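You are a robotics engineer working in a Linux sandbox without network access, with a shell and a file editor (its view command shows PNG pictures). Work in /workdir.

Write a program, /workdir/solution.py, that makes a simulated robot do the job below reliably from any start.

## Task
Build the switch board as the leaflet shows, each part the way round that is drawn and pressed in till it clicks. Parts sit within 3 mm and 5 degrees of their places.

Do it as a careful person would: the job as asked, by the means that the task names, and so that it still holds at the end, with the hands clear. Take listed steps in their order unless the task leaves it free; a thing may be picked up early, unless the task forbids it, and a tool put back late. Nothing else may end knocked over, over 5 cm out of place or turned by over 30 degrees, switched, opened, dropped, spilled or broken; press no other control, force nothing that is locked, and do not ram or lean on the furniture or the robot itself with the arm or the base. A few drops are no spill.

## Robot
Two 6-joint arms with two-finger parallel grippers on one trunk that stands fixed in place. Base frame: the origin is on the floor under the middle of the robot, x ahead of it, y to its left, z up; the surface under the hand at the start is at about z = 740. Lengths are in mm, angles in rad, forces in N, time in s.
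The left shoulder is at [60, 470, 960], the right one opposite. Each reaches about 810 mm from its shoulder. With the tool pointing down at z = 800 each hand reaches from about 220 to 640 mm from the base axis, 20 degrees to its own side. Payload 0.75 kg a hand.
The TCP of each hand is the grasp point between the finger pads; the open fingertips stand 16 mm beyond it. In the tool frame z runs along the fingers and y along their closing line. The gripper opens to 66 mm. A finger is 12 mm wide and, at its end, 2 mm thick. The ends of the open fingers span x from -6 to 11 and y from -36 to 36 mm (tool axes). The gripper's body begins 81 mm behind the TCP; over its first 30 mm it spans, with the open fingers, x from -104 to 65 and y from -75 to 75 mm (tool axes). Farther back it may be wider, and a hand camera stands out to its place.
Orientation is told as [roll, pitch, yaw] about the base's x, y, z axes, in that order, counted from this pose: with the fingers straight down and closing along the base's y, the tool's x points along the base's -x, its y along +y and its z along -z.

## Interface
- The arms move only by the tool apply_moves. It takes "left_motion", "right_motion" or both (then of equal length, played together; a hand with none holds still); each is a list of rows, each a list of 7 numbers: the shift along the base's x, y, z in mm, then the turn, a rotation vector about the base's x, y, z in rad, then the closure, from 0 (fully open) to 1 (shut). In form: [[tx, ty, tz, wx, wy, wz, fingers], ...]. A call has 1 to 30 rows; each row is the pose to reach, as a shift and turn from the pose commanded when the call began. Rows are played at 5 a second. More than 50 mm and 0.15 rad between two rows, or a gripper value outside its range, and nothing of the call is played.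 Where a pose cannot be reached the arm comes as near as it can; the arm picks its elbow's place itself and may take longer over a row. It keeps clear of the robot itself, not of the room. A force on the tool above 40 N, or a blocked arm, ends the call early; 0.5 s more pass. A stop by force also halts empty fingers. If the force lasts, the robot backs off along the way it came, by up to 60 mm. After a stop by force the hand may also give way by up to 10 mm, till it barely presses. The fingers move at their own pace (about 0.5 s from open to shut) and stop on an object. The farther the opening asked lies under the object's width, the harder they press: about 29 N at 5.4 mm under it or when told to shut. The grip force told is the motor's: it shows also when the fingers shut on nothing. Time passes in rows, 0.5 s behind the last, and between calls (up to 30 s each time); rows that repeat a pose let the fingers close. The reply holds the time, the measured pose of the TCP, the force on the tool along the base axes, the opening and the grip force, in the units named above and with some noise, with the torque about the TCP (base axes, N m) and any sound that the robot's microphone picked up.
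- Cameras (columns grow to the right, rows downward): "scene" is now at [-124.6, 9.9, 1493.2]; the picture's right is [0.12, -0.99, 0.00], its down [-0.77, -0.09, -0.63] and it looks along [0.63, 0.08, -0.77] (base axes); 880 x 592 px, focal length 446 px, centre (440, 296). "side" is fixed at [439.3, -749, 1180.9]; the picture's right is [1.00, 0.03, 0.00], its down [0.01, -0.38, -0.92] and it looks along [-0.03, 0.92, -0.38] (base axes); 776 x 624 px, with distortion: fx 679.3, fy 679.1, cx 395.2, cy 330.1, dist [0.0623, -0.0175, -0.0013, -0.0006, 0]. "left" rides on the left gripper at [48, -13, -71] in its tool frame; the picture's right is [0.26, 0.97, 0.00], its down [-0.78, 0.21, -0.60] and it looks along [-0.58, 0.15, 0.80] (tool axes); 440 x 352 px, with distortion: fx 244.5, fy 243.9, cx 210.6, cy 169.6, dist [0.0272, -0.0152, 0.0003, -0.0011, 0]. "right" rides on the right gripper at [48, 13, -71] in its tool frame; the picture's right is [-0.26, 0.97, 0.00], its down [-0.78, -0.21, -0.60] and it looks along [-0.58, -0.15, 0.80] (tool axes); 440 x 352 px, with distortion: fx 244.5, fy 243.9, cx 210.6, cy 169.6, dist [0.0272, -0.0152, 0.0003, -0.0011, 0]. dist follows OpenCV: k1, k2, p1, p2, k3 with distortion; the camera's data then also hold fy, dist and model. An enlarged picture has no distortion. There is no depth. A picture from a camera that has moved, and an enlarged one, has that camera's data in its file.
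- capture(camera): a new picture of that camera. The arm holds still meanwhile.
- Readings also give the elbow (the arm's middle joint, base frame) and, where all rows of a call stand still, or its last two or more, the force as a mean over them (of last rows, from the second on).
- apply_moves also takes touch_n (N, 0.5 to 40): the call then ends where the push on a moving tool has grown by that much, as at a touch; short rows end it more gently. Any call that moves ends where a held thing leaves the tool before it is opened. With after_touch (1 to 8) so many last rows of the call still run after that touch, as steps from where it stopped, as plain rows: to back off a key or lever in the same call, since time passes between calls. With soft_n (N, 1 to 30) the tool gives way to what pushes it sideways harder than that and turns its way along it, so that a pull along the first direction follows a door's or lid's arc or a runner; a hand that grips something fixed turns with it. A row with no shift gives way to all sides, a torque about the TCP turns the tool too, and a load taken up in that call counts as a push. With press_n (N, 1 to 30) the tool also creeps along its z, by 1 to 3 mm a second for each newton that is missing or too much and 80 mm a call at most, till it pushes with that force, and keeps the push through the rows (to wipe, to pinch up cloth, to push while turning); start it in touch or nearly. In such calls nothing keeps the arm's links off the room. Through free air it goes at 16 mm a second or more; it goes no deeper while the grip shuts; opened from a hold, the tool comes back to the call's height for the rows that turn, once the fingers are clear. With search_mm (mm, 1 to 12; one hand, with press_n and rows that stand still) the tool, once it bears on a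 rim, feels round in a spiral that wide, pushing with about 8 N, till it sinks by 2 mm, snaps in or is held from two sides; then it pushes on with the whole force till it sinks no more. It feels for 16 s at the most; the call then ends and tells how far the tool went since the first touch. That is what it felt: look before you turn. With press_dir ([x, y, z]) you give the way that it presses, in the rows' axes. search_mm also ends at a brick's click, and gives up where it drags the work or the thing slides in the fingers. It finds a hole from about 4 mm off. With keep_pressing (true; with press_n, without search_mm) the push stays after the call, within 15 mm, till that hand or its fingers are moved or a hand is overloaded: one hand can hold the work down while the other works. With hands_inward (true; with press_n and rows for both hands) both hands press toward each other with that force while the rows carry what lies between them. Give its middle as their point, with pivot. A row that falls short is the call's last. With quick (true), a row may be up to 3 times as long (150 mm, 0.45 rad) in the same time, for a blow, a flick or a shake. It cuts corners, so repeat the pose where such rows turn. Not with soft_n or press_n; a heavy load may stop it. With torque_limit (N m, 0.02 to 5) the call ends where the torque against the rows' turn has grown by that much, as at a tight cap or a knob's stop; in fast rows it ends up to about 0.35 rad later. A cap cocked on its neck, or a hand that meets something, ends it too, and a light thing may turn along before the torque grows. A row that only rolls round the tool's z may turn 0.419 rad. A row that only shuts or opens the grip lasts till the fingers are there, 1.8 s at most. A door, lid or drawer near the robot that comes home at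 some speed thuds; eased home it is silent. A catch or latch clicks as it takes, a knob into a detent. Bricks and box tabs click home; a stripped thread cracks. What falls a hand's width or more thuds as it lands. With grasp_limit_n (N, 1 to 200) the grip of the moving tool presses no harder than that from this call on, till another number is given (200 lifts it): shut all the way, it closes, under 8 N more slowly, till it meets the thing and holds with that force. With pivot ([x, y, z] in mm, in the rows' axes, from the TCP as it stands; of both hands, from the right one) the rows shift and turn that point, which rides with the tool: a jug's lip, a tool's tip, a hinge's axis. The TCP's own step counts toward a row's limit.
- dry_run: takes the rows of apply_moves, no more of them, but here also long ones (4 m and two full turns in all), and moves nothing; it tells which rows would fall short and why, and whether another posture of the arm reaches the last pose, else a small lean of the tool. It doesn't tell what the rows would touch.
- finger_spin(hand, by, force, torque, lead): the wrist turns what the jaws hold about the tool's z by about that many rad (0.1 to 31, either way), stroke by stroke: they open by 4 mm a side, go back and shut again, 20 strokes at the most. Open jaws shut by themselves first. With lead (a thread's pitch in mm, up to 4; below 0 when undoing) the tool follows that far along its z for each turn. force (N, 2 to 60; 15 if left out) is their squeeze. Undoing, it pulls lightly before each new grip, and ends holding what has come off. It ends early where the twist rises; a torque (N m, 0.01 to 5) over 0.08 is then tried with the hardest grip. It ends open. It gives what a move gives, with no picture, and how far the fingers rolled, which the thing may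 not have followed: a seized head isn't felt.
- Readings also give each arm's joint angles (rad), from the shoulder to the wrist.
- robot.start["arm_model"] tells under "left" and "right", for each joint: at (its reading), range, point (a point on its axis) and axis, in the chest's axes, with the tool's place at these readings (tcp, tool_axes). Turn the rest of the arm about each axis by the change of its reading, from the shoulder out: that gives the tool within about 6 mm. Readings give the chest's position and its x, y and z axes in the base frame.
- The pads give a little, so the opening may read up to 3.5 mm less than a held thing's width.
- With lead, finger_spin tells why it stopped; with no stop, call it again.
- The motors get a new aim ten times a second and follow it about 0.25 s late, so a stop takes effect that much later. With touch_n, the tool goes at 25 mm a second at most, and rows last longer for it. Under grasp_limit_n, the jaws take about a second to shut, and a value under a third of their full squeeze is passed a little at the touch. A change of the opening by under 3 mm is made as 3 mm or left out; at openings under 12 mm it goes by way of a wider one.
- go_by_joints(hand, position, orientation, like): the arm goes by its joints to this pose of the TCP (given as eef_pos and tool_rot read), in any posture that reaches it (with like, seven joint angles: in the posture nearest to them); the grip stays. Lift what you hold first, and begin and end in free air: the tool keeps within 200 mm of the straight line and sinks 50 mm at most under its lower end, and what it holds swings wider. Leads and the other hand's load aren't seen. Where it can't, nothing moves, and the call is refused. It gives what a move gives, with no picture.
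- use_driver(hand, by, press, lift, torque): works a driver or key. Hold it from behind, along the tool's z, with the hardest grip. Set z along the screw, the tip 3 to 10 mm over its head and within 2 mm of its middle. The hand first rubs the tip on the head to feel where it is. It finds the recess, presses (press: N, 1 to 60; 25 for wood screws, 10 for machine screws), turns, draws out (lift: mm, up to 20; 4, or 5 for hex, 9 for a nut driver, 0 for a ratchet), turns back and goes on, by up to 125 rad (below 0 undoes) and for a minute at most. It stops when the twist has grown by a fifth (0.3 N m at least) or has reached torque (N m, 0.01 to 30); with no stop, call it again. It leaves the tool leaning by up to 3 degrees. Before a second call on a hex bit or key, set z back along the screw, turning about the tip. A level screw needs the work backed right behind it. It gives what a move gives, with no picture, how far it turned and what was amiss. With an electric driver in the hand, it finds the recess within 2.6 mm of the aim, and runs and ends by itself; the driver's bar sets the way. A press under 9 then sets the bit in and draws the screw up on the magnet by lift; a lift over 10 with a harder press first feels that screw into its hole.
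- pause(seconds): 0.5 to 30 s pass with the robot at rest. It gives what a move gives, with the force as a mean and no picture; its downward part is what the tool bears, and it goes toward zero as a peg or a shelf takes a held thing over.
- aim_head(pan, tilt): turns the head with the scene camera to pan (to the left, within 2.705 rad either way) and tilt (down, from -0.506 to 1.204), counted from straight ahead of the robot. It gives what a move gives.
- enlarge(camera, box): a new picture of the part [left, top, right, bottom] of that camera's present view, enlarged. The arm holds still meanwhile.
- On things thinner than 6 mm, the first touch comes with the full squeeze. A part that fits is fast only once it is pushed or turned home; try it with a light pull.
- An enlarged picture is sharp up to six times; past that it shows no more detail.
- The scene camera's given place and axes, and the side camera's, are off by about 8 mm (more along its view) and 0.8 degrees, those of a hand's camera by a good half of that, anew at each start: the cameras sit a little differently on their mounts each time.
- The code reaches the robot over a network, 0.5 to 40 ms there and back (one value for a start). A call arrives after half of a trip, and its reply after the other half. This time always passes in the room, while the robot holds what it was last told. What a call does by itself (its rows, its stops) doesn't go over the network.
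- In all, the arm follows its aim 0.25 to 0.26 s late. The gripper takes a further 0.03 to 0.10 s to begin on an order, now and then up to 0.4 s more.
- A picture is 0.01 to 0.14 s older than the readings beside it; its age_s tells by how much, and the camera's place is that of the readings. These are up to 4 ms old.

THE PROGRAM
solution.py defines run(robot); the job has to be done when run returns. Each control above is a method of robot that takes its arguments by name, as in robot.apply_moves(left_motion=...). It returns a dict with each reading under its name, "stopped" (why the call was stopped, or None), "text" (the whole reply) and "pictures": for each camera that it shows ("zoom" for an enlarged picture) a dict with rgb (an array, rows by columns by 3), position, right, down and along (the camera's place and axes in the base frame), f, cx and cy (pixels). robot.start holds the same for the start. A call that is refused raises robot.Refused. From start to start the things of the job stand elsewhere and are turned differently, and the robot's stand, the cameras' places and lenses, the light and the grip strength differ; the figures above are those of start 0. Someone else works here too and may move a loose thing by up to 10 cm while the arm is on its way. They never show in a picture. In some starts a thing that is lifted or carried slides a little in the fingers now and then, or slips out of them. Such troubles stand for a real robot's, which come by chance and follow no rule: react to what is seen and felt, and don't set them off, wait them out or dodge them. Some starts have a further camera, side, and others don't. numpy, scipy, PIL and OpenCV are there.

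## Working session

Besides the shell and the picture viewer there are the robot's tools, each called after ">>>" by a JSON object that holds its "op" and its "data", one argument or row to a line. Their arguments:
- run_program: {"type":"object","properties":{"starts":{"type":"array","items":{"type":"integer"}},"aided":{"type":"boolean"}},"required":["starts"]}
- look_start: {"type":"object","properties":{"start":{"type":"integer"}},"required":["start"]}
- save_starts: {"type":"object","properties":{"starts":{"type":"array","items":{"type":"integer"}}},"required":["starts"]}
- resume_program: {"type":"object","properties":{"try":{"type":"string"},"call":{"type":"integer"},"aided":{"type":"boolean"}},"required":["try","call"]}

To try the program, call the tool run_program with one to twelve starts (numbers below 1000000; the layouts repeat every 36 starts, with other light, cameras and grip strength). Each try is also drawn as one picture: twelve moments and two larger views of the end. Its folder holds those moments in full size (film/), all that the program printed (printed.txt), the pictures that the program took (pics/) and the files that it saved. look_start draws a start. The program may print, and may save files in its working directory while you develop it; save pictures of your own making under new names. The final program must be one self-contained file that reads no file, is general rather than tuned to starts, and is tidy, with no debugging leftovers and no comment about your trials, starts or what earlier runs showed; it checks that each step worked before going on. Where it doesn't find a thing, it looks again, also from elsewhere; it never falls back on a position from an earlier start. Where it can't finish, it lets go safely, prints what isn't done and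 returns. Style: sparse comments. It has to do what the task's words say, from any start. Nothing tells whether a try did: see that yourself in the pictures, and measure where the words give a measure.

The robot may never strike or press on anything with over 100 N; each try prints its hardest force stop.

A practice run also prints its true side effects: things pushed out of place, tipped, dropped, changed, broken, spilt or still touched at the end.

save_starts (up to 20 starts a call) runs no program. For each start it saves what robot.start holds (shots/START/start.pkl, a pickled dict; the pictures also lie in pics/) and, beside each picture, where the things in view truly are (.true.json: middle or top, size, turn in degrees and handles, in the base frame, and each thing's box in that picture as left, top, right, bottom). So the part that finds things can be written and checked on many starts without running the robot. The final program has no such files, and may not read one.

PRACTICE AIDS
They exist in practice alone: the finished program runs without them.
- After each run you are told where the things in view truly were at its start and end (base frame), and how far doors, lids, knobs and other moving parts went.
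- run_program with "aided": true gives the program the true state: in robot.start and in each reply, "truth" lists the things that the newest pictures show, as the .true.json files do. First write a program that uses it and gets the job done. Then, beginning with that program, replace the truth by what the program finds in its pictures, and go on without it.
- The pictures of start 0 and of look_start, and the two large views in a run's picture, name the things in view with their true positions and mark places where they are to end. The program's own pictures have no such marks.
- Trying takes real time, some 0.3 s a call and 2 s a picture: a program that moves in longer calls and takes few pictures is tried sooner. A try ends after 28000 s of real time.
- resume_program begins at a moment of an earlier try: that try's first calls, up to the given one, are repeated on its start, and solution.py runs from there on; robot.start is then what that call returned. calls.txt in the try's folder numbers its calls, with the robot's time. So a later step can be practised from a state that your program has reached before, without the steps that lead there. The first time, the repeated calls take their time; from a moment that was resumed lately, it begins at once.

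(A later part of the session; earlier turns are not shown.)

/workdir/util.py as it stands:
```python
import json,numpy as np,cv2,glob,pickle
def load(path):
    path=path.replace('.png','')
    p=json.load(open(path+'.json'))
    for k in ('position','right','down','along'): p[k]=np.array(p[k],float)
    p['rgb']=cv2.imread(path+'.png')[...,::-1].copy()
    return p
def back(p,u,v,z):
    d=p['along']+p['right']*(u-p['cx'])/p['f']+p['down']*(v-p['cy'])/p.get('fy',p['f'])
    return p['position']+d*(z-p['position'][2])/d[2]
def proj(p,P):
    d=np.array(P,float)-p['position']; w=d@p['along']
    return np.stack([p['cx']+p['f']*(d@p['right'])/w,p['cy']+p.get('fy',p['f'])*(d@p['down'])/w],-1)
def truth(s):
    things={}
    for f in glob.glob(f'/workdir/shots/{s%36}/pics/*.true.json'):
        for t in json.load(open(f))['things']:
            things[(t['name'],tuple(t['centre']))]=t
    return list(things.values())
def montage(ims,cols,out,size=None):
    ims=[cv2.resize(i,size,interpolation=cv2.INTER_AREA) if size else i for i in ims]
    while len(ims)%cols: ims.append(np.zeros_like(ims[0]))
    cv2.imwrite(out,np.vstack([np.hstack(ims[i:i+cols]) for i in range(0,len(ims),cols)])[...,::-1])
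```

View /workdir/tmp/a.png

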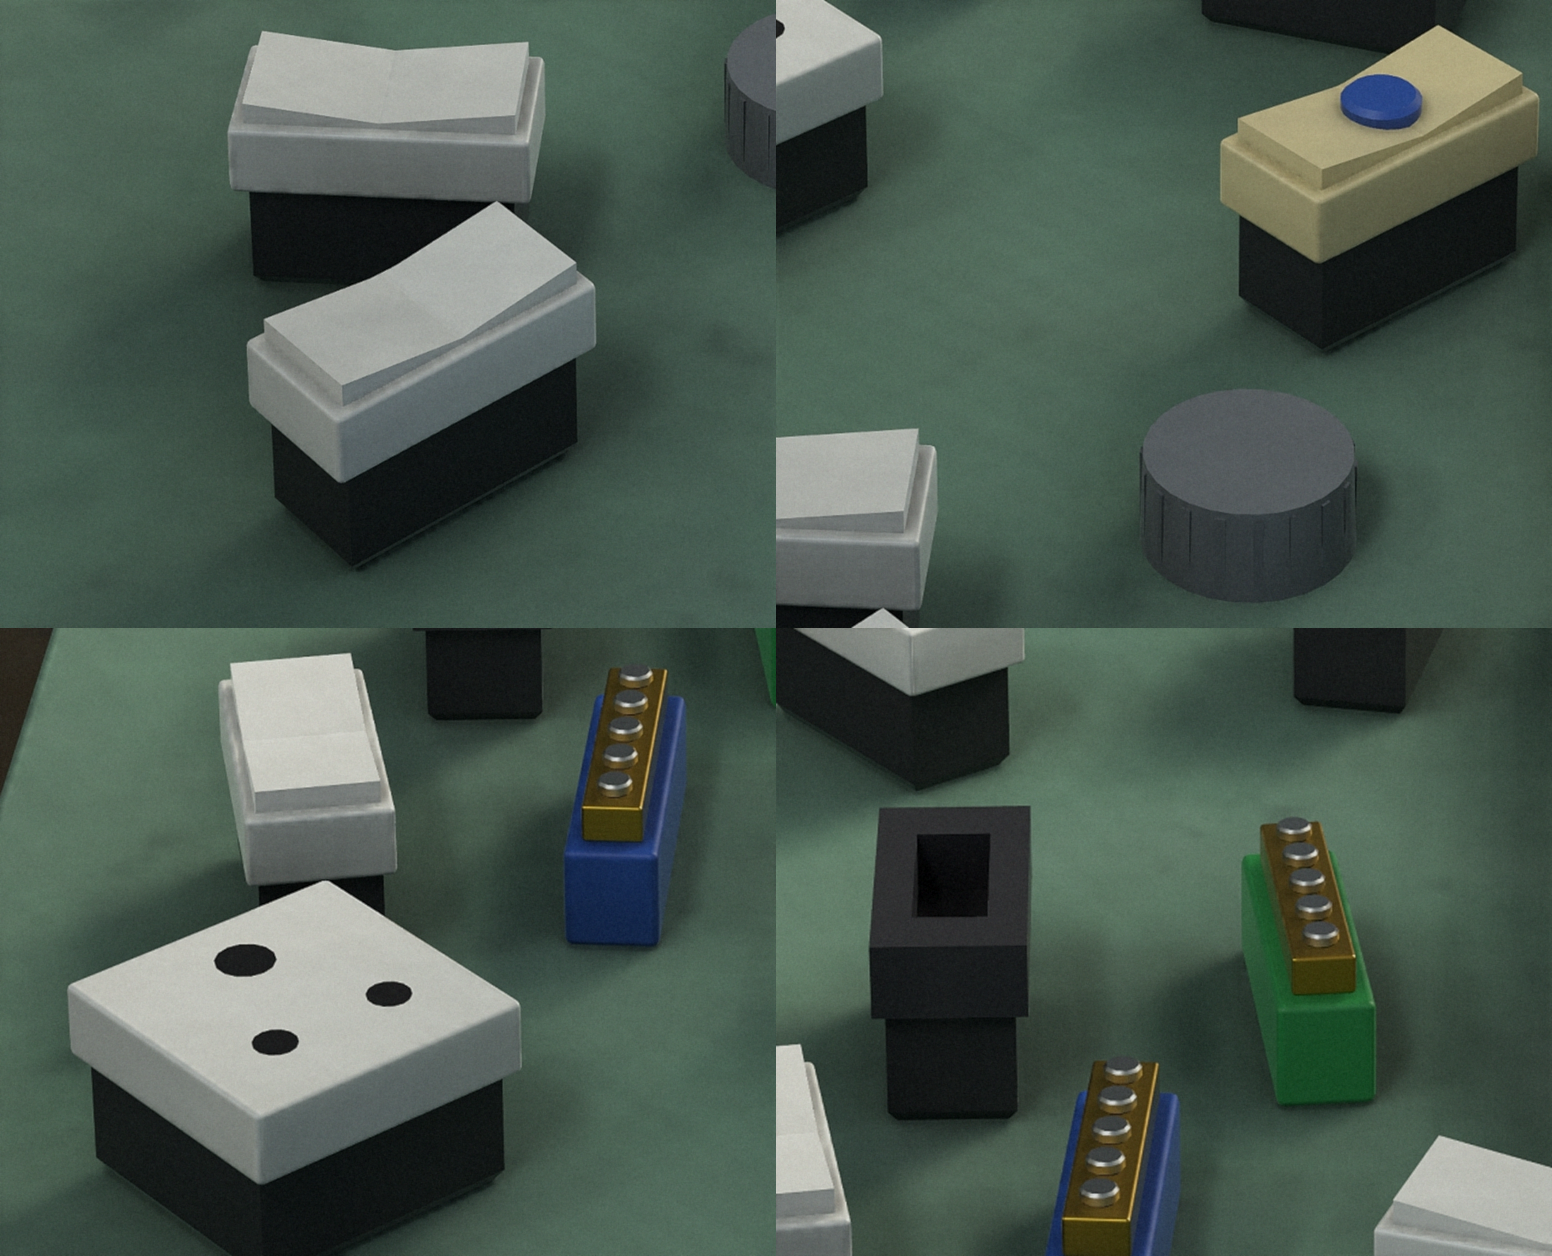

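View /workdir/tmp/b.png

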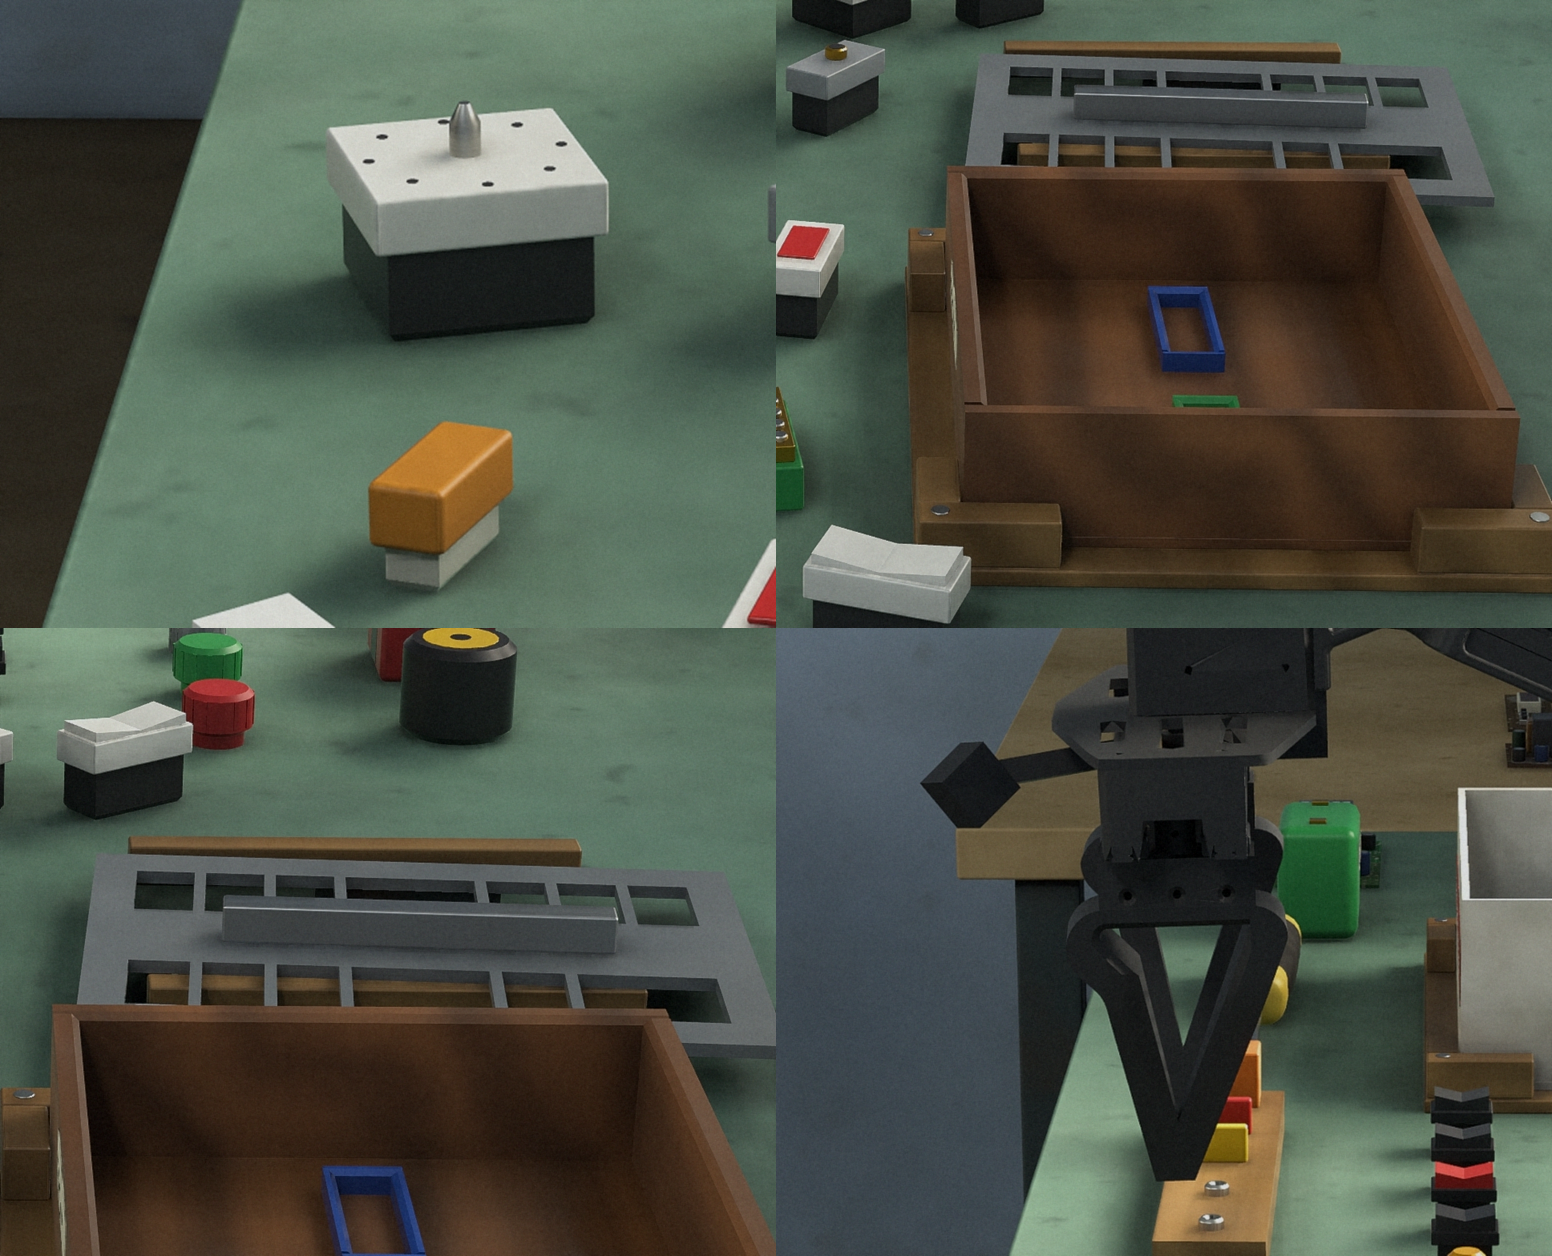

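View /workdir/tmp/c.png

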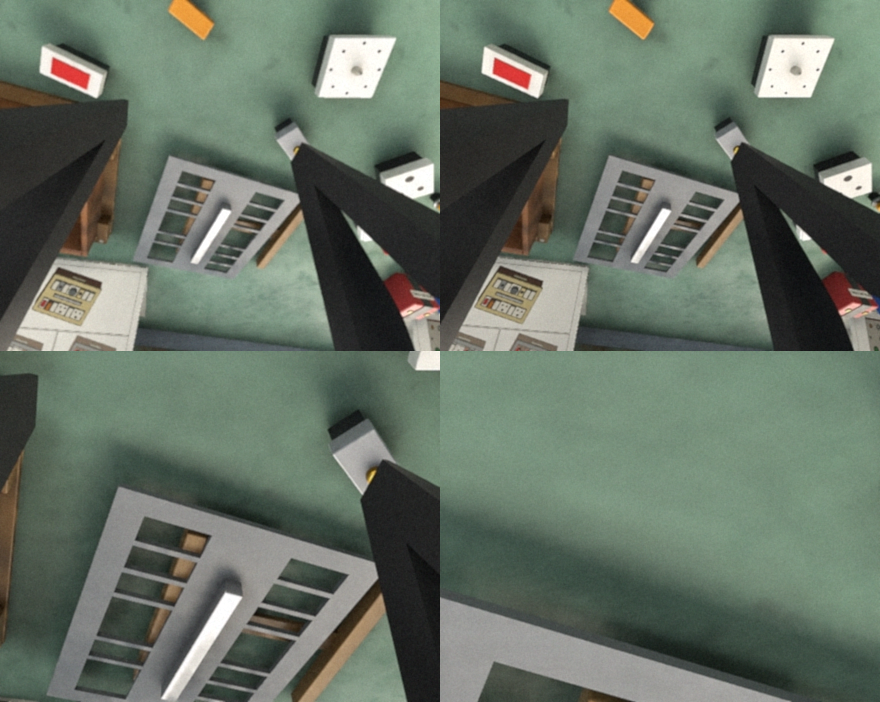

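```bash
cd /workdir
mkdir -p src; cat > src/geom.py <<'E'
import itertools

import cv2
import numpy as np
from scipy.spatial import ConvexHull
from scipy.spatial.transform import Rotation

BENCH_Z = 740.0
X, Y, Z = np.eye(3)


# ---------------------------------------------------------------- poses

def pose(shift=(0, 0, 0), turn=(0, 0, 0)):
    T = np.eye(4)
    T[:3, :3] = cv2.Rodrigues(np.array(turn, float))[0]
    T[:3, 3] = shift
    return T


def flat(x, y, z, yaw=0.0):
    return pose((x, y, z), (0, 0, yaw))


def inv(T):
    out = np.eye(4)
    out[:3, :3] = T[:3, :3].T
    out[:3, 3] = -T[:3, :3].T @ T[:3, 3]
    return out


def apply(T, points):
    return np.asarray(points, float) @ T[:3, :3].T + T[:3, 3]


def rotvec(T):
    return Rotation.from_matrix(T[:3, :3]).as_rotvec()


def twist(T):
    return np.r_[T[:3, 3], rotvec(T)]


def yaw_of(T):
    return np.arctan2(T[1, 0] - T[0, 1], T[0, 0] + T[1, 1])


def tilt_of(T):
    return np.arccos(np.clip(T[2, 2], -1, 1))


def wrap(angle, period=2 * np.pi):
    return (angle + period / 2) % period - period / 2


def norm(v):
    return np.linalg.norm(v, axis=-1)


def unit(v):
    return v / np.maximum(norm(v), 1e-9)[..., None]
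E
cat > src/track.py <<'E'
from geom import *


# ---------------------------------------------------------------- shapes

PAINT = {
    'bench': (105, 135, 115), 'white': (232, 231, 224), 'black': (36, 37, 38), 'slate': (66, 65, 68),
    'grey': (160, 162, 165), 'steel': (135, 138, 143), 'knob': (100, 104, 112), 'beige': (210, 195, 145),
    'blue': (45, 75, 160), 'green': (45, 145, 65), 'brass': (175, 140, 45), 'red': (205, 60, 60),
    'orange': (220, 140, 50), 'wood': (122, 78, 52), 'pine': (132, 96, 58),
}
PAINTS = list(PAINT)
COLOURS = np.array(list(PAINT.values()), float)


def block(paint, length, width, z0, z1, x=0.0, y=0.0):
    corners = itertools.product((x - length / 2, x + length / 2), (y - width / 2, y + width / 2), (z0, z1))
    return paint, np.array(list(corners))


def disc(paint, diameter, z0, z1, x=0.0, y=0.0, sides=12, top=None):
    a = np.arange(sides) * 2 * np.pi / sides
    rings = [np.c_[x + d / 2 * np.cos(a), y + d / 2 * np.sin(a), np.full(sides, z)]
             for d, z in ((diameter, z0), (top or diameter, z1))]
    return paint, np.vstack(rings)


class Shape:
    """A rigid thing made of painted convex solids."""

    def __init__(self, *solids):
        planes, paints, first, edges = [], [], [], []
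        for paint, corners in solids:
            hull = ConvexHull(corners)
            faces, face_of = np.unique(hull.equations.round(5) + 0.0, axis=0, return_inverse=True)
            first.append(len(planes))
            planes += list(faces)
            paints += [PAINTS.index(paint)] * len(faces)
            for i, k in itertools.product(range(len(face_of)), range(3)):
                if face_of[i] < face_of[hull.neighbors[i, k]]:
                    edges.append(corners[np.delete(hull.simplices[i], k)])
        self.planes, self.paints, self.first = np.array(planes), np.array(paints), np.array(first)
        self.edges = np.array(edges)
        self.corners = np.vstack([corners for _, corners in solids])
        self.low, self.high = self.corners.min(0), self.corners.max(0)
        self.middle, self.radius = (self.low + self.high) / 2, norm(self.high - self.low) / 2

    def edge_points(self, step):
        a, b = self.edges[:, 0], self.edges[:, 1]
        counts = np.diff(np.r_[0, np.cumsum(norm(b - a)) / step].round()).astype(int)
        which = np.repeat(np.arange(len(a)), counts)
        share = (np.arange(len(which)) - (np.cumsum(counts) - counts)[which] + 0.5) / counts[which]
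        return a[which] + share[:, None] * (b - a)[which], unit(b - a)[which]

    def cast(self, origin, rays):
        """Distance to the first face that each ray meets, and that face."""
        slope = rays @ self.planes[:, :3].T + 1e-12
        t = -(self.planes[:, :3] @ origin + self.planes[:, 3]) / slope
        entering = np.where(slope < 0, t, -1e9)
        enter = np.maximum.reduceat(entering, self.first, axis=1)
        leave = np.minimum.reduceat(np.where(slope > 0, t, 1e9), self.first, axis=1)
        depth = np.where((enter < leave) & (enter > 0), enter, 1e9).min(1)
        return depth, np.abs(entering - depth[:, None]).argmin(1)

    def distance(self, points):
        """Lower bound of the distance from the surface, negative inside."""
        d = points @ self.planes[:, :3].T + self.planes[:, 3]
        return np.maximum.reduceat(d, self.first, axis=1).min(1)


def cast(things, origin, rays):
    """Depth, paint, face normal and owner of what each ray meets among (shape, pose) pairs."""
    depth = (BENCH_Z - origin[2]) / np.minimum(rays[:, 2], -1e-3)
    depth, paint, owner = depth + 30, np.zeros(len(rays), int), np.full(len(rays), -1)
    normal = np.tile(Z, (len(rays), 1))
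    for k, (shape, T) in enumerate(things):
        centre = apply(T, shape.middle) - origin
        near = np.flatnonzero(centre @ centre - np.maximum(rays @ centre, 0) ** 2 < shape.radius ** 2)
        if len(near):
            d, face = shape.cast(apply(inv(T), origin), rays[near] @ T[:3, :3])
            hit = d < depth[near]
            near, face = near[hit], face[hit]
            depth[near], paint[near], owner[near] = d[hit], shape.paints[face], k
            normal[near] = shape.planes[face, :3] @ T[:3, :3].T
    return depth, paint, normal, owner


def shaded(paint, normal):
    return COLOURS[paint] * (0.68 + 0.32 * normal[:, 2:])


# ---------------------------------------------------------------- fitting shapes to pictures

class View:
    """A picture without distortion, and the pose of its camera."""

    def __init__(self, picture, T=None):
        self.rgb = cv2.GaussianBlur(picture['rgb'].astype(np.float32), (0, 0), 0.7)
        self.f = picture['f']
        self.centre = np.array([picture['cx'], picture['cy']]) - 0.5
        self.size = np.array(self.rgb.shape[1::-1])
        self.told = np.eye(4)
        axes = np.c_[picture['right'], picture['down'], picture['along']]
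        self.told[:3] = np.c_[Rotation.from_matrix(axes).as_matrix(), picture['position']]
        self.T = self.told if T is None else T
        self.hidden = np.zeros(self.rgb.shape[:2], np.uint8)

    def project(self, points):
        p = apply(inv(self.T), points)
        return self.centre + self.f * p[..., :2] / np.maximum(p[..., 2:], 1.0)

    def rays(self, pixels):
        return unit(np.c_[(pixels - self.centre) / self.f, np.ones(len(pixels))]) @ self.T[:3, :3].T

    def sample(self, pixels, image=None):
        grid = pixels.astype(np.float32).reshape(len(pixels), -1, 2)
        image = self.rgb if image is None else image
        out = cv2.remap(image, grid, None, cv2.INTER_LINEAR, borderMode=cv2.BORDER_REPLICATE)
        return out.reshape(pixels.shape[:-1] + image.shape[2:])

    def shows(self, pixels, border=3):
        inside = ((pixels > border) & (pixels < self.size - 1 - border)).all(-1)
        column, row = np.moveaxis(np.clip(pixels.round().astype(int), 0, self.size - 1), -1, 0)
        return inside & (self.hidden[row, column] == 0)


class Outline:
    """The edges of some things that a view should show, with the change of colour across each."""

    def __init__(self, view, things, others=(), spacing=4.0):
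        self.view = view
        origin = view.T[:3, 3]
        points, along = [], []
        for shape, T in things:
            p, d = shape.edge_points(spacing * norm(apply(T, shape.middle) - origin) / view.f)
            points.append(apply(T, p))
            along.append(d @ T[:3, :3].T)
        points, along = np.vstack(points), np.vstack(along)
        keep = view.shows(view.project(points)) & (norm(np.cross(along, unit(points - origin))) > 0.3)
        points, along = points[keep], along[keep]
        scene = list(things) + list(others)
        keep = cast(scene, origin, unit(points - origin))[0] > norm(points - origin) - 0.3
        points, along = points[keep], along[keep]
        pixels = view.project(points)
        across = unit(view.project(points + 0.1 * along) - pixels)[:, ::-1] * (1, -1)
        (_, paint0, normal0, _), (_, paint1, normal1, _) = (
            cast(scene, origin, view.rays(pixels + side * across)) for side in (-1.5, 1.5))
        step = shaded(paint1, normal1) - shaded(paint0, normal0)
        keep = (paint0 != paint1) | (norm(normal1 - normal0) > 0.6)
        self.points, self.pixels, self.across, self.step = points[keep], pixels[keep], across[keep], step[keep]

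    def strength(self, slope):
        """How well colour slopes, given per edge point, agree with the expected change."""
        expected = np.einsum('nkc,nc->nk', slope, unit(self.step).astype(np.float32))
        doubt = np.clip(1.2 - norm(self.step) / 90, 0.0, 0.8)[:, None]
        return np.maximum(expected, doubt * norm(slope))

    def best_shifts(self, reach, count):
        """The shifts in the picture, up to reach pixels, at which the edges match best."""
        stride = max(1.0, reach / 14)
        image = cv2.GaussianBlur(self.view.rgb, (0, 0), 0.6 * stride)
        line = np.arange(-np.ceil(reach / stride), np.ceil(reach / stride) + 1) * stride
        shifts = np.stack(np.meshgrid(line, line), -1).reshape(-1, 2)
        at, half = self.pixels[:, None] + shifts, stride * self.across[:, None]
        s = self.strength(self.view.sample(at + half, image) - self.view.sample(at - half, image))
        score = (s / (s + 30)).mean(0) * (1 - 0.15 * (norm(shifts) / reach) ** 2)
        grid = score.reshape(len(line), -1)
        peaks = np.flatnonzero(grid >= cv2.dilate(grid, np.ones((3, 3))))
        return shifts[peaks[np.argsort(-score[peaks])[:count]]]

    def find(self, reach):
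        """Offsets and weights of the three best edges across each point."""
        line = np.arange(-np.ceil(reach) - 2, np.ceil(reach) + 3)
        at = self.pixels[:, None] + line[:, None] * self.across[:, None]
        side = self.across[:, None, ::-1] * (1, -1)
        profile = sum(self.view.sample(at + k * side) for k in (-1, 0, 1)) / 3
        s = self.strength(profile[:, 2:] - profile[:, :-2])
        before, middle, after = s[:, :-2], s[:, 1:-1], s[:, 2:]
        peak = (middle > before) & (middle >= after) & (middle > 4)
        offset = line[2:-2] + 0.5 * (after - before) / np.maximum(2 * middle - before - after, 1e-3) * peak
        weight = peak * middle ** 2 / (middle ** 2 + (9 + 0.12 * norm(self.step)[:, None]) ** 2)
        best = np.argsort(-weight, axis=1)[:, :3]
        return np.take_along_axis(offset, best, 1), np.take_along_axis(weight, best, 1)


def placed(T, things):
    return [(shape, T @ local) for shape, local in things]


class Fit:
    """Pose of a rigid group of things that best matches the edges in the views.

    sigma says how far (mm, rad) the pose may lie from the prior, along the prior's own axes."""

    def __init__(self, views, things, prior, sigma, others=(), start=None, reaches=(6, 3, 2), spacing=4.0):
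        self.T = prior if start is None else start
        self.score, self.count = 0.0, 0
        stiffness = np.diag(1 / np.square(sigma))
        self.cov = np.linalg.inv(stiffness)
        for reach in reaches:
            outlines = [Outline(view, placed(self.T, things), others, spacing) for view in views]
            found = [(o, apply(inv(self.T), o.points), *o.find(reach)) for o in outlines if len(o.points) > 5]
            if not found:
                self.score, self.count = 0.0, 0
                return
            for width in np.geomspace(reach * 0.7, max(0.6, reach * 0.2), 5):
                J, miss, weight = (np.concatenate(x) for x in zip(*(self.terms(*f, width) for f in found)))
                H = (J.T * weight) @ J / width ** 2 + stiffness
                step = np.linalg.solve(H, (J.T * weight) @ miss / width ** 2 - stiffness @ twist(inv(prior) @ self.T))
                self.T = self.T @ pose(step[:3], step[3:])
            self.score, self.count, self.cov = weight.mean(), len(weight), np.linalg.inv(H)

    def terms(self, outline, local, offsets, weights, width):
        view = outline.view
        C = inv(view.T) @ self.T
        p = apply(C, local)
        pixels = view.centre + view.f * p[:, :2] / p[:, 2:]
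        miss = offsets - ((pixels - outline.pixels) * outline.across).sum(1)[:, None]
        weights = weights * np.exp(-0.5 * (miss / width) ** 2)
        slope = np.c_[outline.across, -(outline.across * p[:, :2]).sum(1) / p[:, 2]] * view.f / p[:, 2:] @ C[:3, :3]
        mean = (miss * weights).sum(1) / (weights.sum(1) + 1e-9)
        return np.c_[slope, np.cross(local, slope)], mean, weights.max(1)
E
cat > meas1.py <<'E'
import sys; sys.path.insert(0,'src')
from util import load,truth,montage
from track import *
from scipy.optimize import least_squares
np.set_printoptions(precision=2,suppress=True,linewidth=200)
S=lambda n:View(load(f'runs/004_start0/pics/{n:03d}_zoom')); D=lambda n:View(load(f'runs/006_start0/pics/{n:03d}_zoom'))
sc=[(13,(582,323),(363,83,769)),(13,(566,203),(412,95,762)),(13,(792,285),(389,20,762)),(13,(183,139),(420,221,769.5)),(14,(342,128),(454,-89,771.5)),(14,(275,367),(349,-67,769)),(15,(232,262),(436,563,769)),(15,(534,290),(430,427,774)),(15,(453,451),(351,433,769)),(14,(612,342),(372,-182,769.5))]
sd=[(2,(388,85),(372,-182,769.5)),(2,(428,303),(381,-232,769.5)),(3,(605,97),(454,-89,771.5)),(4,(296,364),(349,-67,769)),(4,(626,96),(389,20,762)),(5,(177,246),(363,83,769)),(5,(531,248),(412,95,762)),(6,(465,152),(351,433,769)),(7,(59,47),(430,427,774)),(7,(28,241),(420,221,769.5)),(9,(124,94),(507,570,769.5))]
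out={}
for name,L,obs in (('scene',S,sc),('side',D,sd)):
    V={n:L(n) for n in set(o[0] for o in obs)}
    def res(x):
        r=[]
        for n,uv,P in obs:
            v=V[n]; v.T=v.told@pose(x[:3],x[3:]); r+=list((v.project(np.array(P,float))-uv)/v.f*1000/0.4)
        return np.r_[r,x[:3]/8,x[3:]/0.014]
    s=least_squares(res,np.zeros(6),x_scale=[1,1,1,.001,.001,.001]); print(name,s.x[:3],np.degrees(s.x[3:]),s.fun*0.4); out[name]=pose(s.x[:3],s.x[3:])
import pickle; pickle.dump(out,open('tmp/cal0.pkl','wb'))
def tri(ns,a,nd,b):
    v=S(ns);v.T=v.told@out['scene'];w=D(nd);w.T=w.told@out['side']
    s=least_squares(lambda P:np.r_[v.project(P)-a,w.project(P)-b],np.array([500,100,780.])); return s.x,s.fun
for nm,a in (('box FR',(11,(696,444),7,(188,414))),('box BR',(11,(735,104),7,(744,418))),('box FL',(11,(89,393),7,(171,167))),('box BL',(11,(187,64),7,(629,170))),
 ('blue FR top',(11,(382,326),7,(387,354))),('blue BR top',(11,(391,286),7,(449,354))),('blue BL top',(11,(233,274),7,(433,286))),('blue FR bot',(11,(382,340),7,(387,372))),
 ('bar FR top',(10,(398,388),9,(223,279))),('bar BR top',(10,(508,179),9,(618,281))),('frame BR',(10,(728,153),7,(717,197))),('frame FL',(10,(144,463),9,(96,227))),('frame BL',(10,(351,114),9,(731,244))),('knob',(14,(504,214),3,(473,452))),
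 ('carrier',(15,(792,486),6,(443,458))),('jig FR',(11,(731,576),7,(140,588))),('nail FR',(11,(712,520),7,(164,510))),('nail BR',(11,(751,150),7,(764,517)))):
    print(nm,*tri(*a))
E
python3 meas1.py
```

```text
scene [12.59  4.51  8.88] [-0.6  -0.74  0.47] [-0.39 -0.12 -0.43  1.24 -0.32  0.31  0.34 -0.1   0.39  0.12  0.07 -0.58 -0.63 -1.1   0.93  0.11  0.05  0.76  0.04 -0.62  0.63  0.23  0.44 -0.3  -0.37  0.24]
side [-1.41  3.67 -2.58] [ 0.16 -0.37  0.39] [ 0.77  0.06 -0.97  0.16  0.04 -0.68  0.32 -0.68  0.43  1.03  0.09 -0.28 -0.34  0.86 -0.63 -0.13  0.21 -0.66 -0.08  0.09  0.16  0.23 -0.07  0.18 -0.13  0.08 -0.19  0.2 ]
box FR [471.87  37.68 790.69] [ 0.34  1.69  1.15 -1.09]
box BR [637.91  38.92 789.69] [ 0.01  0.07  0.04 -0.05]
box FL [472.32 241.61 790.85] [ 0.13  0.8   0.62 -0.64]
box BL [638.82 243.45 789.31] [-0.04 -0.42 -0.27  0.32]
blue FR top [544.61 156.44 755.9 ] [ 0.32  1.95  1.31 -1.36]
blue BR top [565.47 156.68 755.57] [ 0.09  0.59  0.38 -0.41]
blue BL top [566.28 215.31 755.01] [-0.07 -0.47 -0.32  0.35]
blue FR bot [544.82 157.01 748.63] [ 0.2   1.22  0.82 -0.85]
bar FR top [529.34 385.86 767.7 ] [ 0.25  1.85  1.03 -1.14]
bar BR top [648.04 377.05 769.82] [-0.22 -2.36 -1.14  1.38]
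frame BR [684.14 296.15 758.04] [ 0.06  0.66  0.39 -0.48]
frame FL [494.22 477.45 752.96] [ 0.33  2.28  1.37 -1.49]
frame BL [700.34 464.98 751.23] [-0.09 -1.17 -0.57  0.71]
knob [ 435.17 -150.48  752.18] [ 0.36  1.22  0.37 -0.29]
carrier [356.46 301.37 759.48] [ 0.12  0.53  0.17 -0.16]
jig FR [458.07  23.24 739.2 ] [ 0.68  2.85  1.97 -1.74]
nail FR [464.73  31.07 761.32] [ 0.14  0.62  0.43 -0.39]
nail BR [645.4   32.5  759.91] [ 0.14  1.03  0.56 -0.62]
```

```bash
cd /workdir; cat > bundle.py <<'E'
import sys; sys.path.insert(0,'src')
from util import load,truth,montage
from track import *
from scipy.optimize import least_squares
import pickle
np.set_printoptions(precision=2,suppress=True,linewidth=200)
def draw(view,things,others=(),scale=1,col=(255,0,255),img=None):
    im=cv2.resize(view.rgb.astype(np.uint8),None,fx=scale,fy=scale,interpolation=cv2.INTER_CUBIC) if img is None else img
    o=Outline(view,things,others,spacing=5/scale)
    for p in o.pixels: cv2.circle(im,tuple((((p+.5)*scale-.5)*16).round().astype(int)),10,col,-1,cv2.LINE_AA,4)
    return im
def bundle(views,objs,P,free,rounds=(8,5,3,2,2),sig=None):
    """views: list of (View, fn(P)->cam correction); objs: list of (fn(P)->solids, fn(P)->pose)"""
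    P0=dict(P)
    for reach in rounds:
        shapes=[(Shape(*f(P)),g(P)) for f,g in objs]; obs=[]
        for vi,(v,c) in enumerate(views):
            v.T=v.told@c(P)
            for k,(s,T) in enumerate(shapes):
                if not v.shows(v.project(apply(T,s.corners))).any(): continue
                o=Outline(v,[(s,T)],shapes[:k]+shapes[k+1:],spacing=8)
                if len(o.points)<5: continue
                off,w=o.find(reach*max(1,v.f/2500)); w=w*np.exp(-.5*(off/(reach*.7*max(1,v.f/2500)))**2); j=w.argmax(1); i=np.arange(len(j)); off=off[i,j]; w=w[i,j]
                L=apply(inv(T),o.points); a,b=s.edges[:,0],s.edges[:,1]
                t=np.clip(((L[:,None]-a)*(b-a)).sum(-1)/((b-a)**2).sum(-1),0,1); e=norm(a+t[...,None]*(b-a)-L[:,None]).argmin(1); t=t[i,e]
                ia=norm(a[e][:,None]-s.corners).argmin(1); ib=norm(b[e][:,None]-s.corners).argmin(1)
                obs.append((vi,k,ia,ib,t[:,None],o.pixels+off[:,None]*o.across,o.across,np.sqrt(w)*min(1,2500/v.f)))
        def res(x):
            Q=dict(P); Q.update(zip(free,x)); C=[apply(g(Q),np.vstack([c for _,c in f(Q)])) for f,g in objs]
            for v,c in views: v.T=v.told@c(Q)
            r=[((views[vi][0].project(C[k][ia]*(1-t)+C[k][ib]*t)-px)*n).sum(1)*w for vi,k,ia,ib,t,px,n,w in obs]
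            return np.concatenate(r+[np.array([(Q[k]-P0[k])/(sig or {}).get(k,3) for k in free])])
        x=np.array([P[k] for k in free],float)
        for it in range(3):
            r=res(x); J=np.array([(res(x+1e-4*e)-r)/1e-4 for e in np.eye(len(x))]).T if it==0 else J
            W=1/(1+(r/(reach*.3))**2); W[-len(x):]=1; x=x-np.linalg.solve((J.T*W)@J,(J.T*W)@r)
        P.update(zip(free,x)); print(reach,len(r),np.median(np.abs(res(x))))
    return [(Shape(*f(P)),g(P)) for f,g in objs]
E
cat > meas2.py <<'E'
from bundle import *
cal=pickle.load(open('tmp/cal0.pkl','rb'))
P={}
def six(name,init,which=range(6)):
    for i in which: P[f'{name}{i}']=0.0
    return lambda Q: init@pose([Q.get(f'{name}{i}',0) for i in range(3)],[np.radians(Q.get(f'{name}{i}',0)) for i in range(3,6)])
cs,cd=six('_sc',cal['scene']),six('_sd',cal['side'])
views=[(View(load(f'runs/004_start0/pics/{n:03d}_zoom')),cs) for n in range(10,16)]+[(View(load(f'runs/006_start0/pics/{n:03d}_zoom')),cd) for n in range(2,10)]
P.update(capL=44,capW=22,cap2=44,bz=18,cz=29,bL=38,bW=18,b2=40,rL=39,rW=39,rkL=40,rkW=19,rk0=29.3,rk1=32,fhL=27,fhW=10,lL=50,lW=14,lH=16,brL=44,brW=9,brH=21,kD=28,kH=13,cL=30,cW=13,c0=8,c1=20,sL=26,sW=9,
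 nL=28,nW=14,nH=30,bxL=166,bxW=204,bxH=50,wall=7,hx=0,hy=45,hL=59,hW=22,hH=16,hT=3.5,fl=9,frL=166,frW=204,frT=4,row=43,pitch=22.5,hoL=39,hoW=19,barL=120,barW=12,barH=12,
 cvL=166,cvW=204,cvT=8,wL=46,wW=182,crow=43,slL=122,slW=14,e1=11,e2=-8.5,e3=9.5,d1=8,d2=6)
def mod(paint,w,bw,bl='bL'): return lambda Q:[block(paint,Q['capL'],Q[w],Q['bz'],Q['cz']),block('black',Q[bl],Q[bw],1,Q['bz'])]
def rocker(paint): return lambda Q: mod(paint,'capW','bW')(Q)+[(paint,np.array([(x*s,y,z) for x,z in ((0,Q['cz']),(0,Q['cz']+.3),(Q['rkL']/2,Q['rk1']),(Q['rkL']/2,Q['cz'])) for y in (-Q['rkW']/2,Q['rkW']/2)])) for s in (-1,1)]
def ring(paint,L,W,l,w,z0,z1,x=0,y=0): return [block(paint,(L-l)/2,W,z0,z1,x+s*(L+l)/4,y) for s in (-1,1)]+[block(paint,l,(W-w)/2,z0,z1,x,y+s*(W+w)/4) for s in (-1,1)]
link=lambda c:lambda Q:[block(c,Q['lW'],Q['lL'],0.5,Q['lH']),block('brass',Q['brW'],Q['brL'],Q['lH'],Q['brH'])]
def frame(Q):
    t=-Q['frT'];a=Q['row']-Q['hoL']/2;b=Q['row']+Q['hoL']/2
    S=[block('steel',2*a,Q['frW'],t,0),block('grey',Q['barW'],Q['barL'],0,Q['barH'])]+[block('steel',Q['frL']/2-b,Q['frW'],t,0,s*(Q['frL']/2+b)/2) for s in(-1,1)]
    for s,ribs in ((1,(2,1,-1,-2,-3)),(-1,(3,2,1,-1,-2,-3))):
        S+=[block('steel',Q['hoL'],Q['pitch']-Q['hoW'],t,0,s*Q['row'],k*Q['pitch']) for k in ribs]
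        e=3.5*Q['pitch']+Q['hoW']/2
        S+=[block('steel',Q['hoL'],Q['frW']/2-e,t,0,s*Q['row'],k*(Q['frW']/2+e)/2) for k in (-1,1)]
    return S
def cover(Q):
    t=-Q['cvT']
    return ring('beige',Q['cvL'],Q['cvW'],2*Q['crow']+Q['wL'],Q['wW'],t,0)+ring('beige',2*Q['crow']-Q['wL'],Q['wW'],Q['slW'],Q['slL'],t,0)
F={'light switch':rocker('white'),'bell push':rocker('beige'),'three-pin outlet':lambda Q:mod('white','cap2','b2')(Q)+[disc('black',Q['d1'],Q['cz']-1,Q['cz']+.05,Q['e1'])]+[disc('black',Q['d2'],Q['cz']-1,Q['cz']+.05,Q['e2'],s*Q['e3']) for s in (-1,1)],'fan regulator':mod('white','cap2','rW','rL'),
 'fuse base':lambda Q:mod('black','capW','bW')(Q)[1:]+ring('slate',Q['capL'],Q['capW'],Q['fhL'],Q['fhW'],Q['bz'],Q['cz']),'neon indicator':lambda Q:mod('white','capW','bW')(Q)+[block('red',Q['nL'],Q['nW'],Q['cz'],Q['nH'])],'aerial outlet':mod('grey','capW','bW'),'neutral link':link('blue'),'earth link':link('green')}
objs=[]
for i,t in enumerate(truth(0)):
    if t['name'] in F: objs.append((F[t['name']],six(f'_o{i}_',flat(*t['centre'][:2],740,np.radians(t['yaw']+90)),(0,1,5))))
objs.append((lambda Q:[disc('knob',Q['kD'],0,Q['kH'],sides=48)],six('_k',flat(434.5,-150.5,740),(0,1))))
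objs.append((lambda Q:[block('orange',Q['cL'],Q['cW'],Q['c0'],Q['c1']),block('white',Q['sL'],Q['sW'],0.5,Q['c0'])],six('_c',flat(356,301.4,740,np.radians(66)),(0,1,5))))
objs.append((lambda Q:ring('wood',Q['bxL'],Q['bxW'],Q['bxL']-2*Q['wall'],Q['bxW']-2*Q['wall'],5,Q['bxH'])+[block('wood',160,200,5,Q['fl'])]+sum([ring(c,Q['hW'],Q['hL'],Q['hW']-2*Q['hT'],Q['hL']-2*Q['hT'],Q['fl'],Q['hH'],Q['hx'],s*Q['hy']) for c,s in (('blue',1),('green',-1))],[]),six('box_',flat(555,140,740),(0,1,5))))
objs.append((frame,six('frame_',flat(589,385,757,np.radians(266))@pose(turn=(0,-.035,0)))))
v=views[2][0]; v.T=v.told@cal['scene']; r=v.rays(np.array([[79,103.],[681,147],[733,527],[61,471]])); q=v.T[:3,3]+r*((760-v.T[2,3])/r[:,2:]); print(q,q.mean(0))
objs.append((cover,six('cover_',flat(*q.mean(0)),(0,1,2,5))))
sig={k:0.15 for k in P if k.startswith('_o')}
for k in P:
    if k[:3] in('_sc','_sd') and k[3] in '012': sig[k]=10
sh=bundle(views,objs,P,[k for k in P if '_' in k],(8,5),sig)
sh=bundle(views,objs,P,list(P),(5,4,3,2,2),sig)
print({k:round(float(v),2) for k,v in P.items() if not k.startswith('_o')})
pickle.dump((P,[T for _,T in sh],cs(P),cd(P)),open('tmp/meas2.pkl','wb'))
montage([draw(views[i][0],sh)[:592,:776] for i in (0,1,2,10,11,12)],3,'tmp/a.png')
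E
time python3 meas2.py
```

```text
[[ 664.95  -37.    760.  ]
 [ 664.8  -247.51  760.  ]
 [ 492.52 -248.56  760.  ]
 [ 492.43  -37.86  760.  ]] [ 578.68 -142.73  760.  ]
8 17625 0.8050338316512319
5 17582 0.599562333348129
5 17609 0.3322818882072587
4 17705 0.2451902085206262
3 17722 0.1996653148738452
2 17702 0.14112413534359694
2 17680 0.13779579529471392
{'_sc0': -9.71, '_sc1': 3.95, '_sc2': -1.47, '_sc3': 0.23, '_sc4': 0.62, '_sc5': -0.1, '_sd0': -0.37, '_sd1': -1.51, '_sd2': -0.82, '_sd3': -0.08, '_sd4': 0.02, '_sd5': -0.23, 'capL': 44.18, 'capW': 21.64, 'cap2': 43.95, 'bz': 17.74, 'cz': 28.15, 'bL': 39.24, 'bW': 17.94, 'b2': 40.5, 'rL': 39.29, 'rW': 40.52, 'rkL': 40.07, 'rkW': 17.96, 'rk0': 29.3, 'rk1': 32.05, 'fhL': 26.48, 'fhW': 10.49, 'lL': 49.72, 'lW': 13.67, 'lH': 14.74, 'brL': 43.81, 'brW': 8.89, 'brH': 21.04, 'kD': 29.03, 'kH': 13.42, 'cL': 30.98, 'cW': 13.45, 'c0': 8.07, 'c1': 18.7, 'sL': 25.99, 'sW': 9.5, 'nL': 27.35, 'nW': 13.3, 'nH': 29.95, 'bxL': 166.16, 'bxW': 204.03, 'bxH': 51.68, 'wall': 7.61, 'hx': 0.35, 'hy': 45.06, 'hL': 57.43, 'hW': 21.34, 'hH': 16.42, 'hT': 3.13, 'fl': 9.6, 'frL': 166.23, 'frW': 204.11, 'frT': 4.03, 'row': 45.01, 'pitch': 22.5, 'hoL': 39.81, 'hoW': 18.73, 'barL': 119.52, 'barW': 11.29, 'barH': 11.63, 'cvL': 174.12, 'cvW': 211.99, 'cvT': 7.1, 'wL': 46.09, 'wW': 181.36, 'crow': 45.0, 'slL': 121.73, 'slW': 13.87, 'e1': 11.1, 'e2': -8.89, 'e3': 9.51, 'd1': 8.5, 'd2': 6.2, '_k0': 1.07, '_k1': -0.75, '_c0': 0.89, '_c1': 0.47, '_c5': 4.83, 'box_0': -0.48, 'box_1': -0.09, 'box_5': 0.03, 'frame_0': -0.33, 'frame_1': -0.11, 'frame_2': -0.18, 'frame_3': 0.16, 'frame_4': 0.23, 'frame_5': -0.37, 'cover_0': 1.43, 'cover_1': -1.99, 'cover_2': 0.37, 'cover_5': 0.02}
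real	0m9.137s
user	0m12.516s
sys	0m0.248s
```

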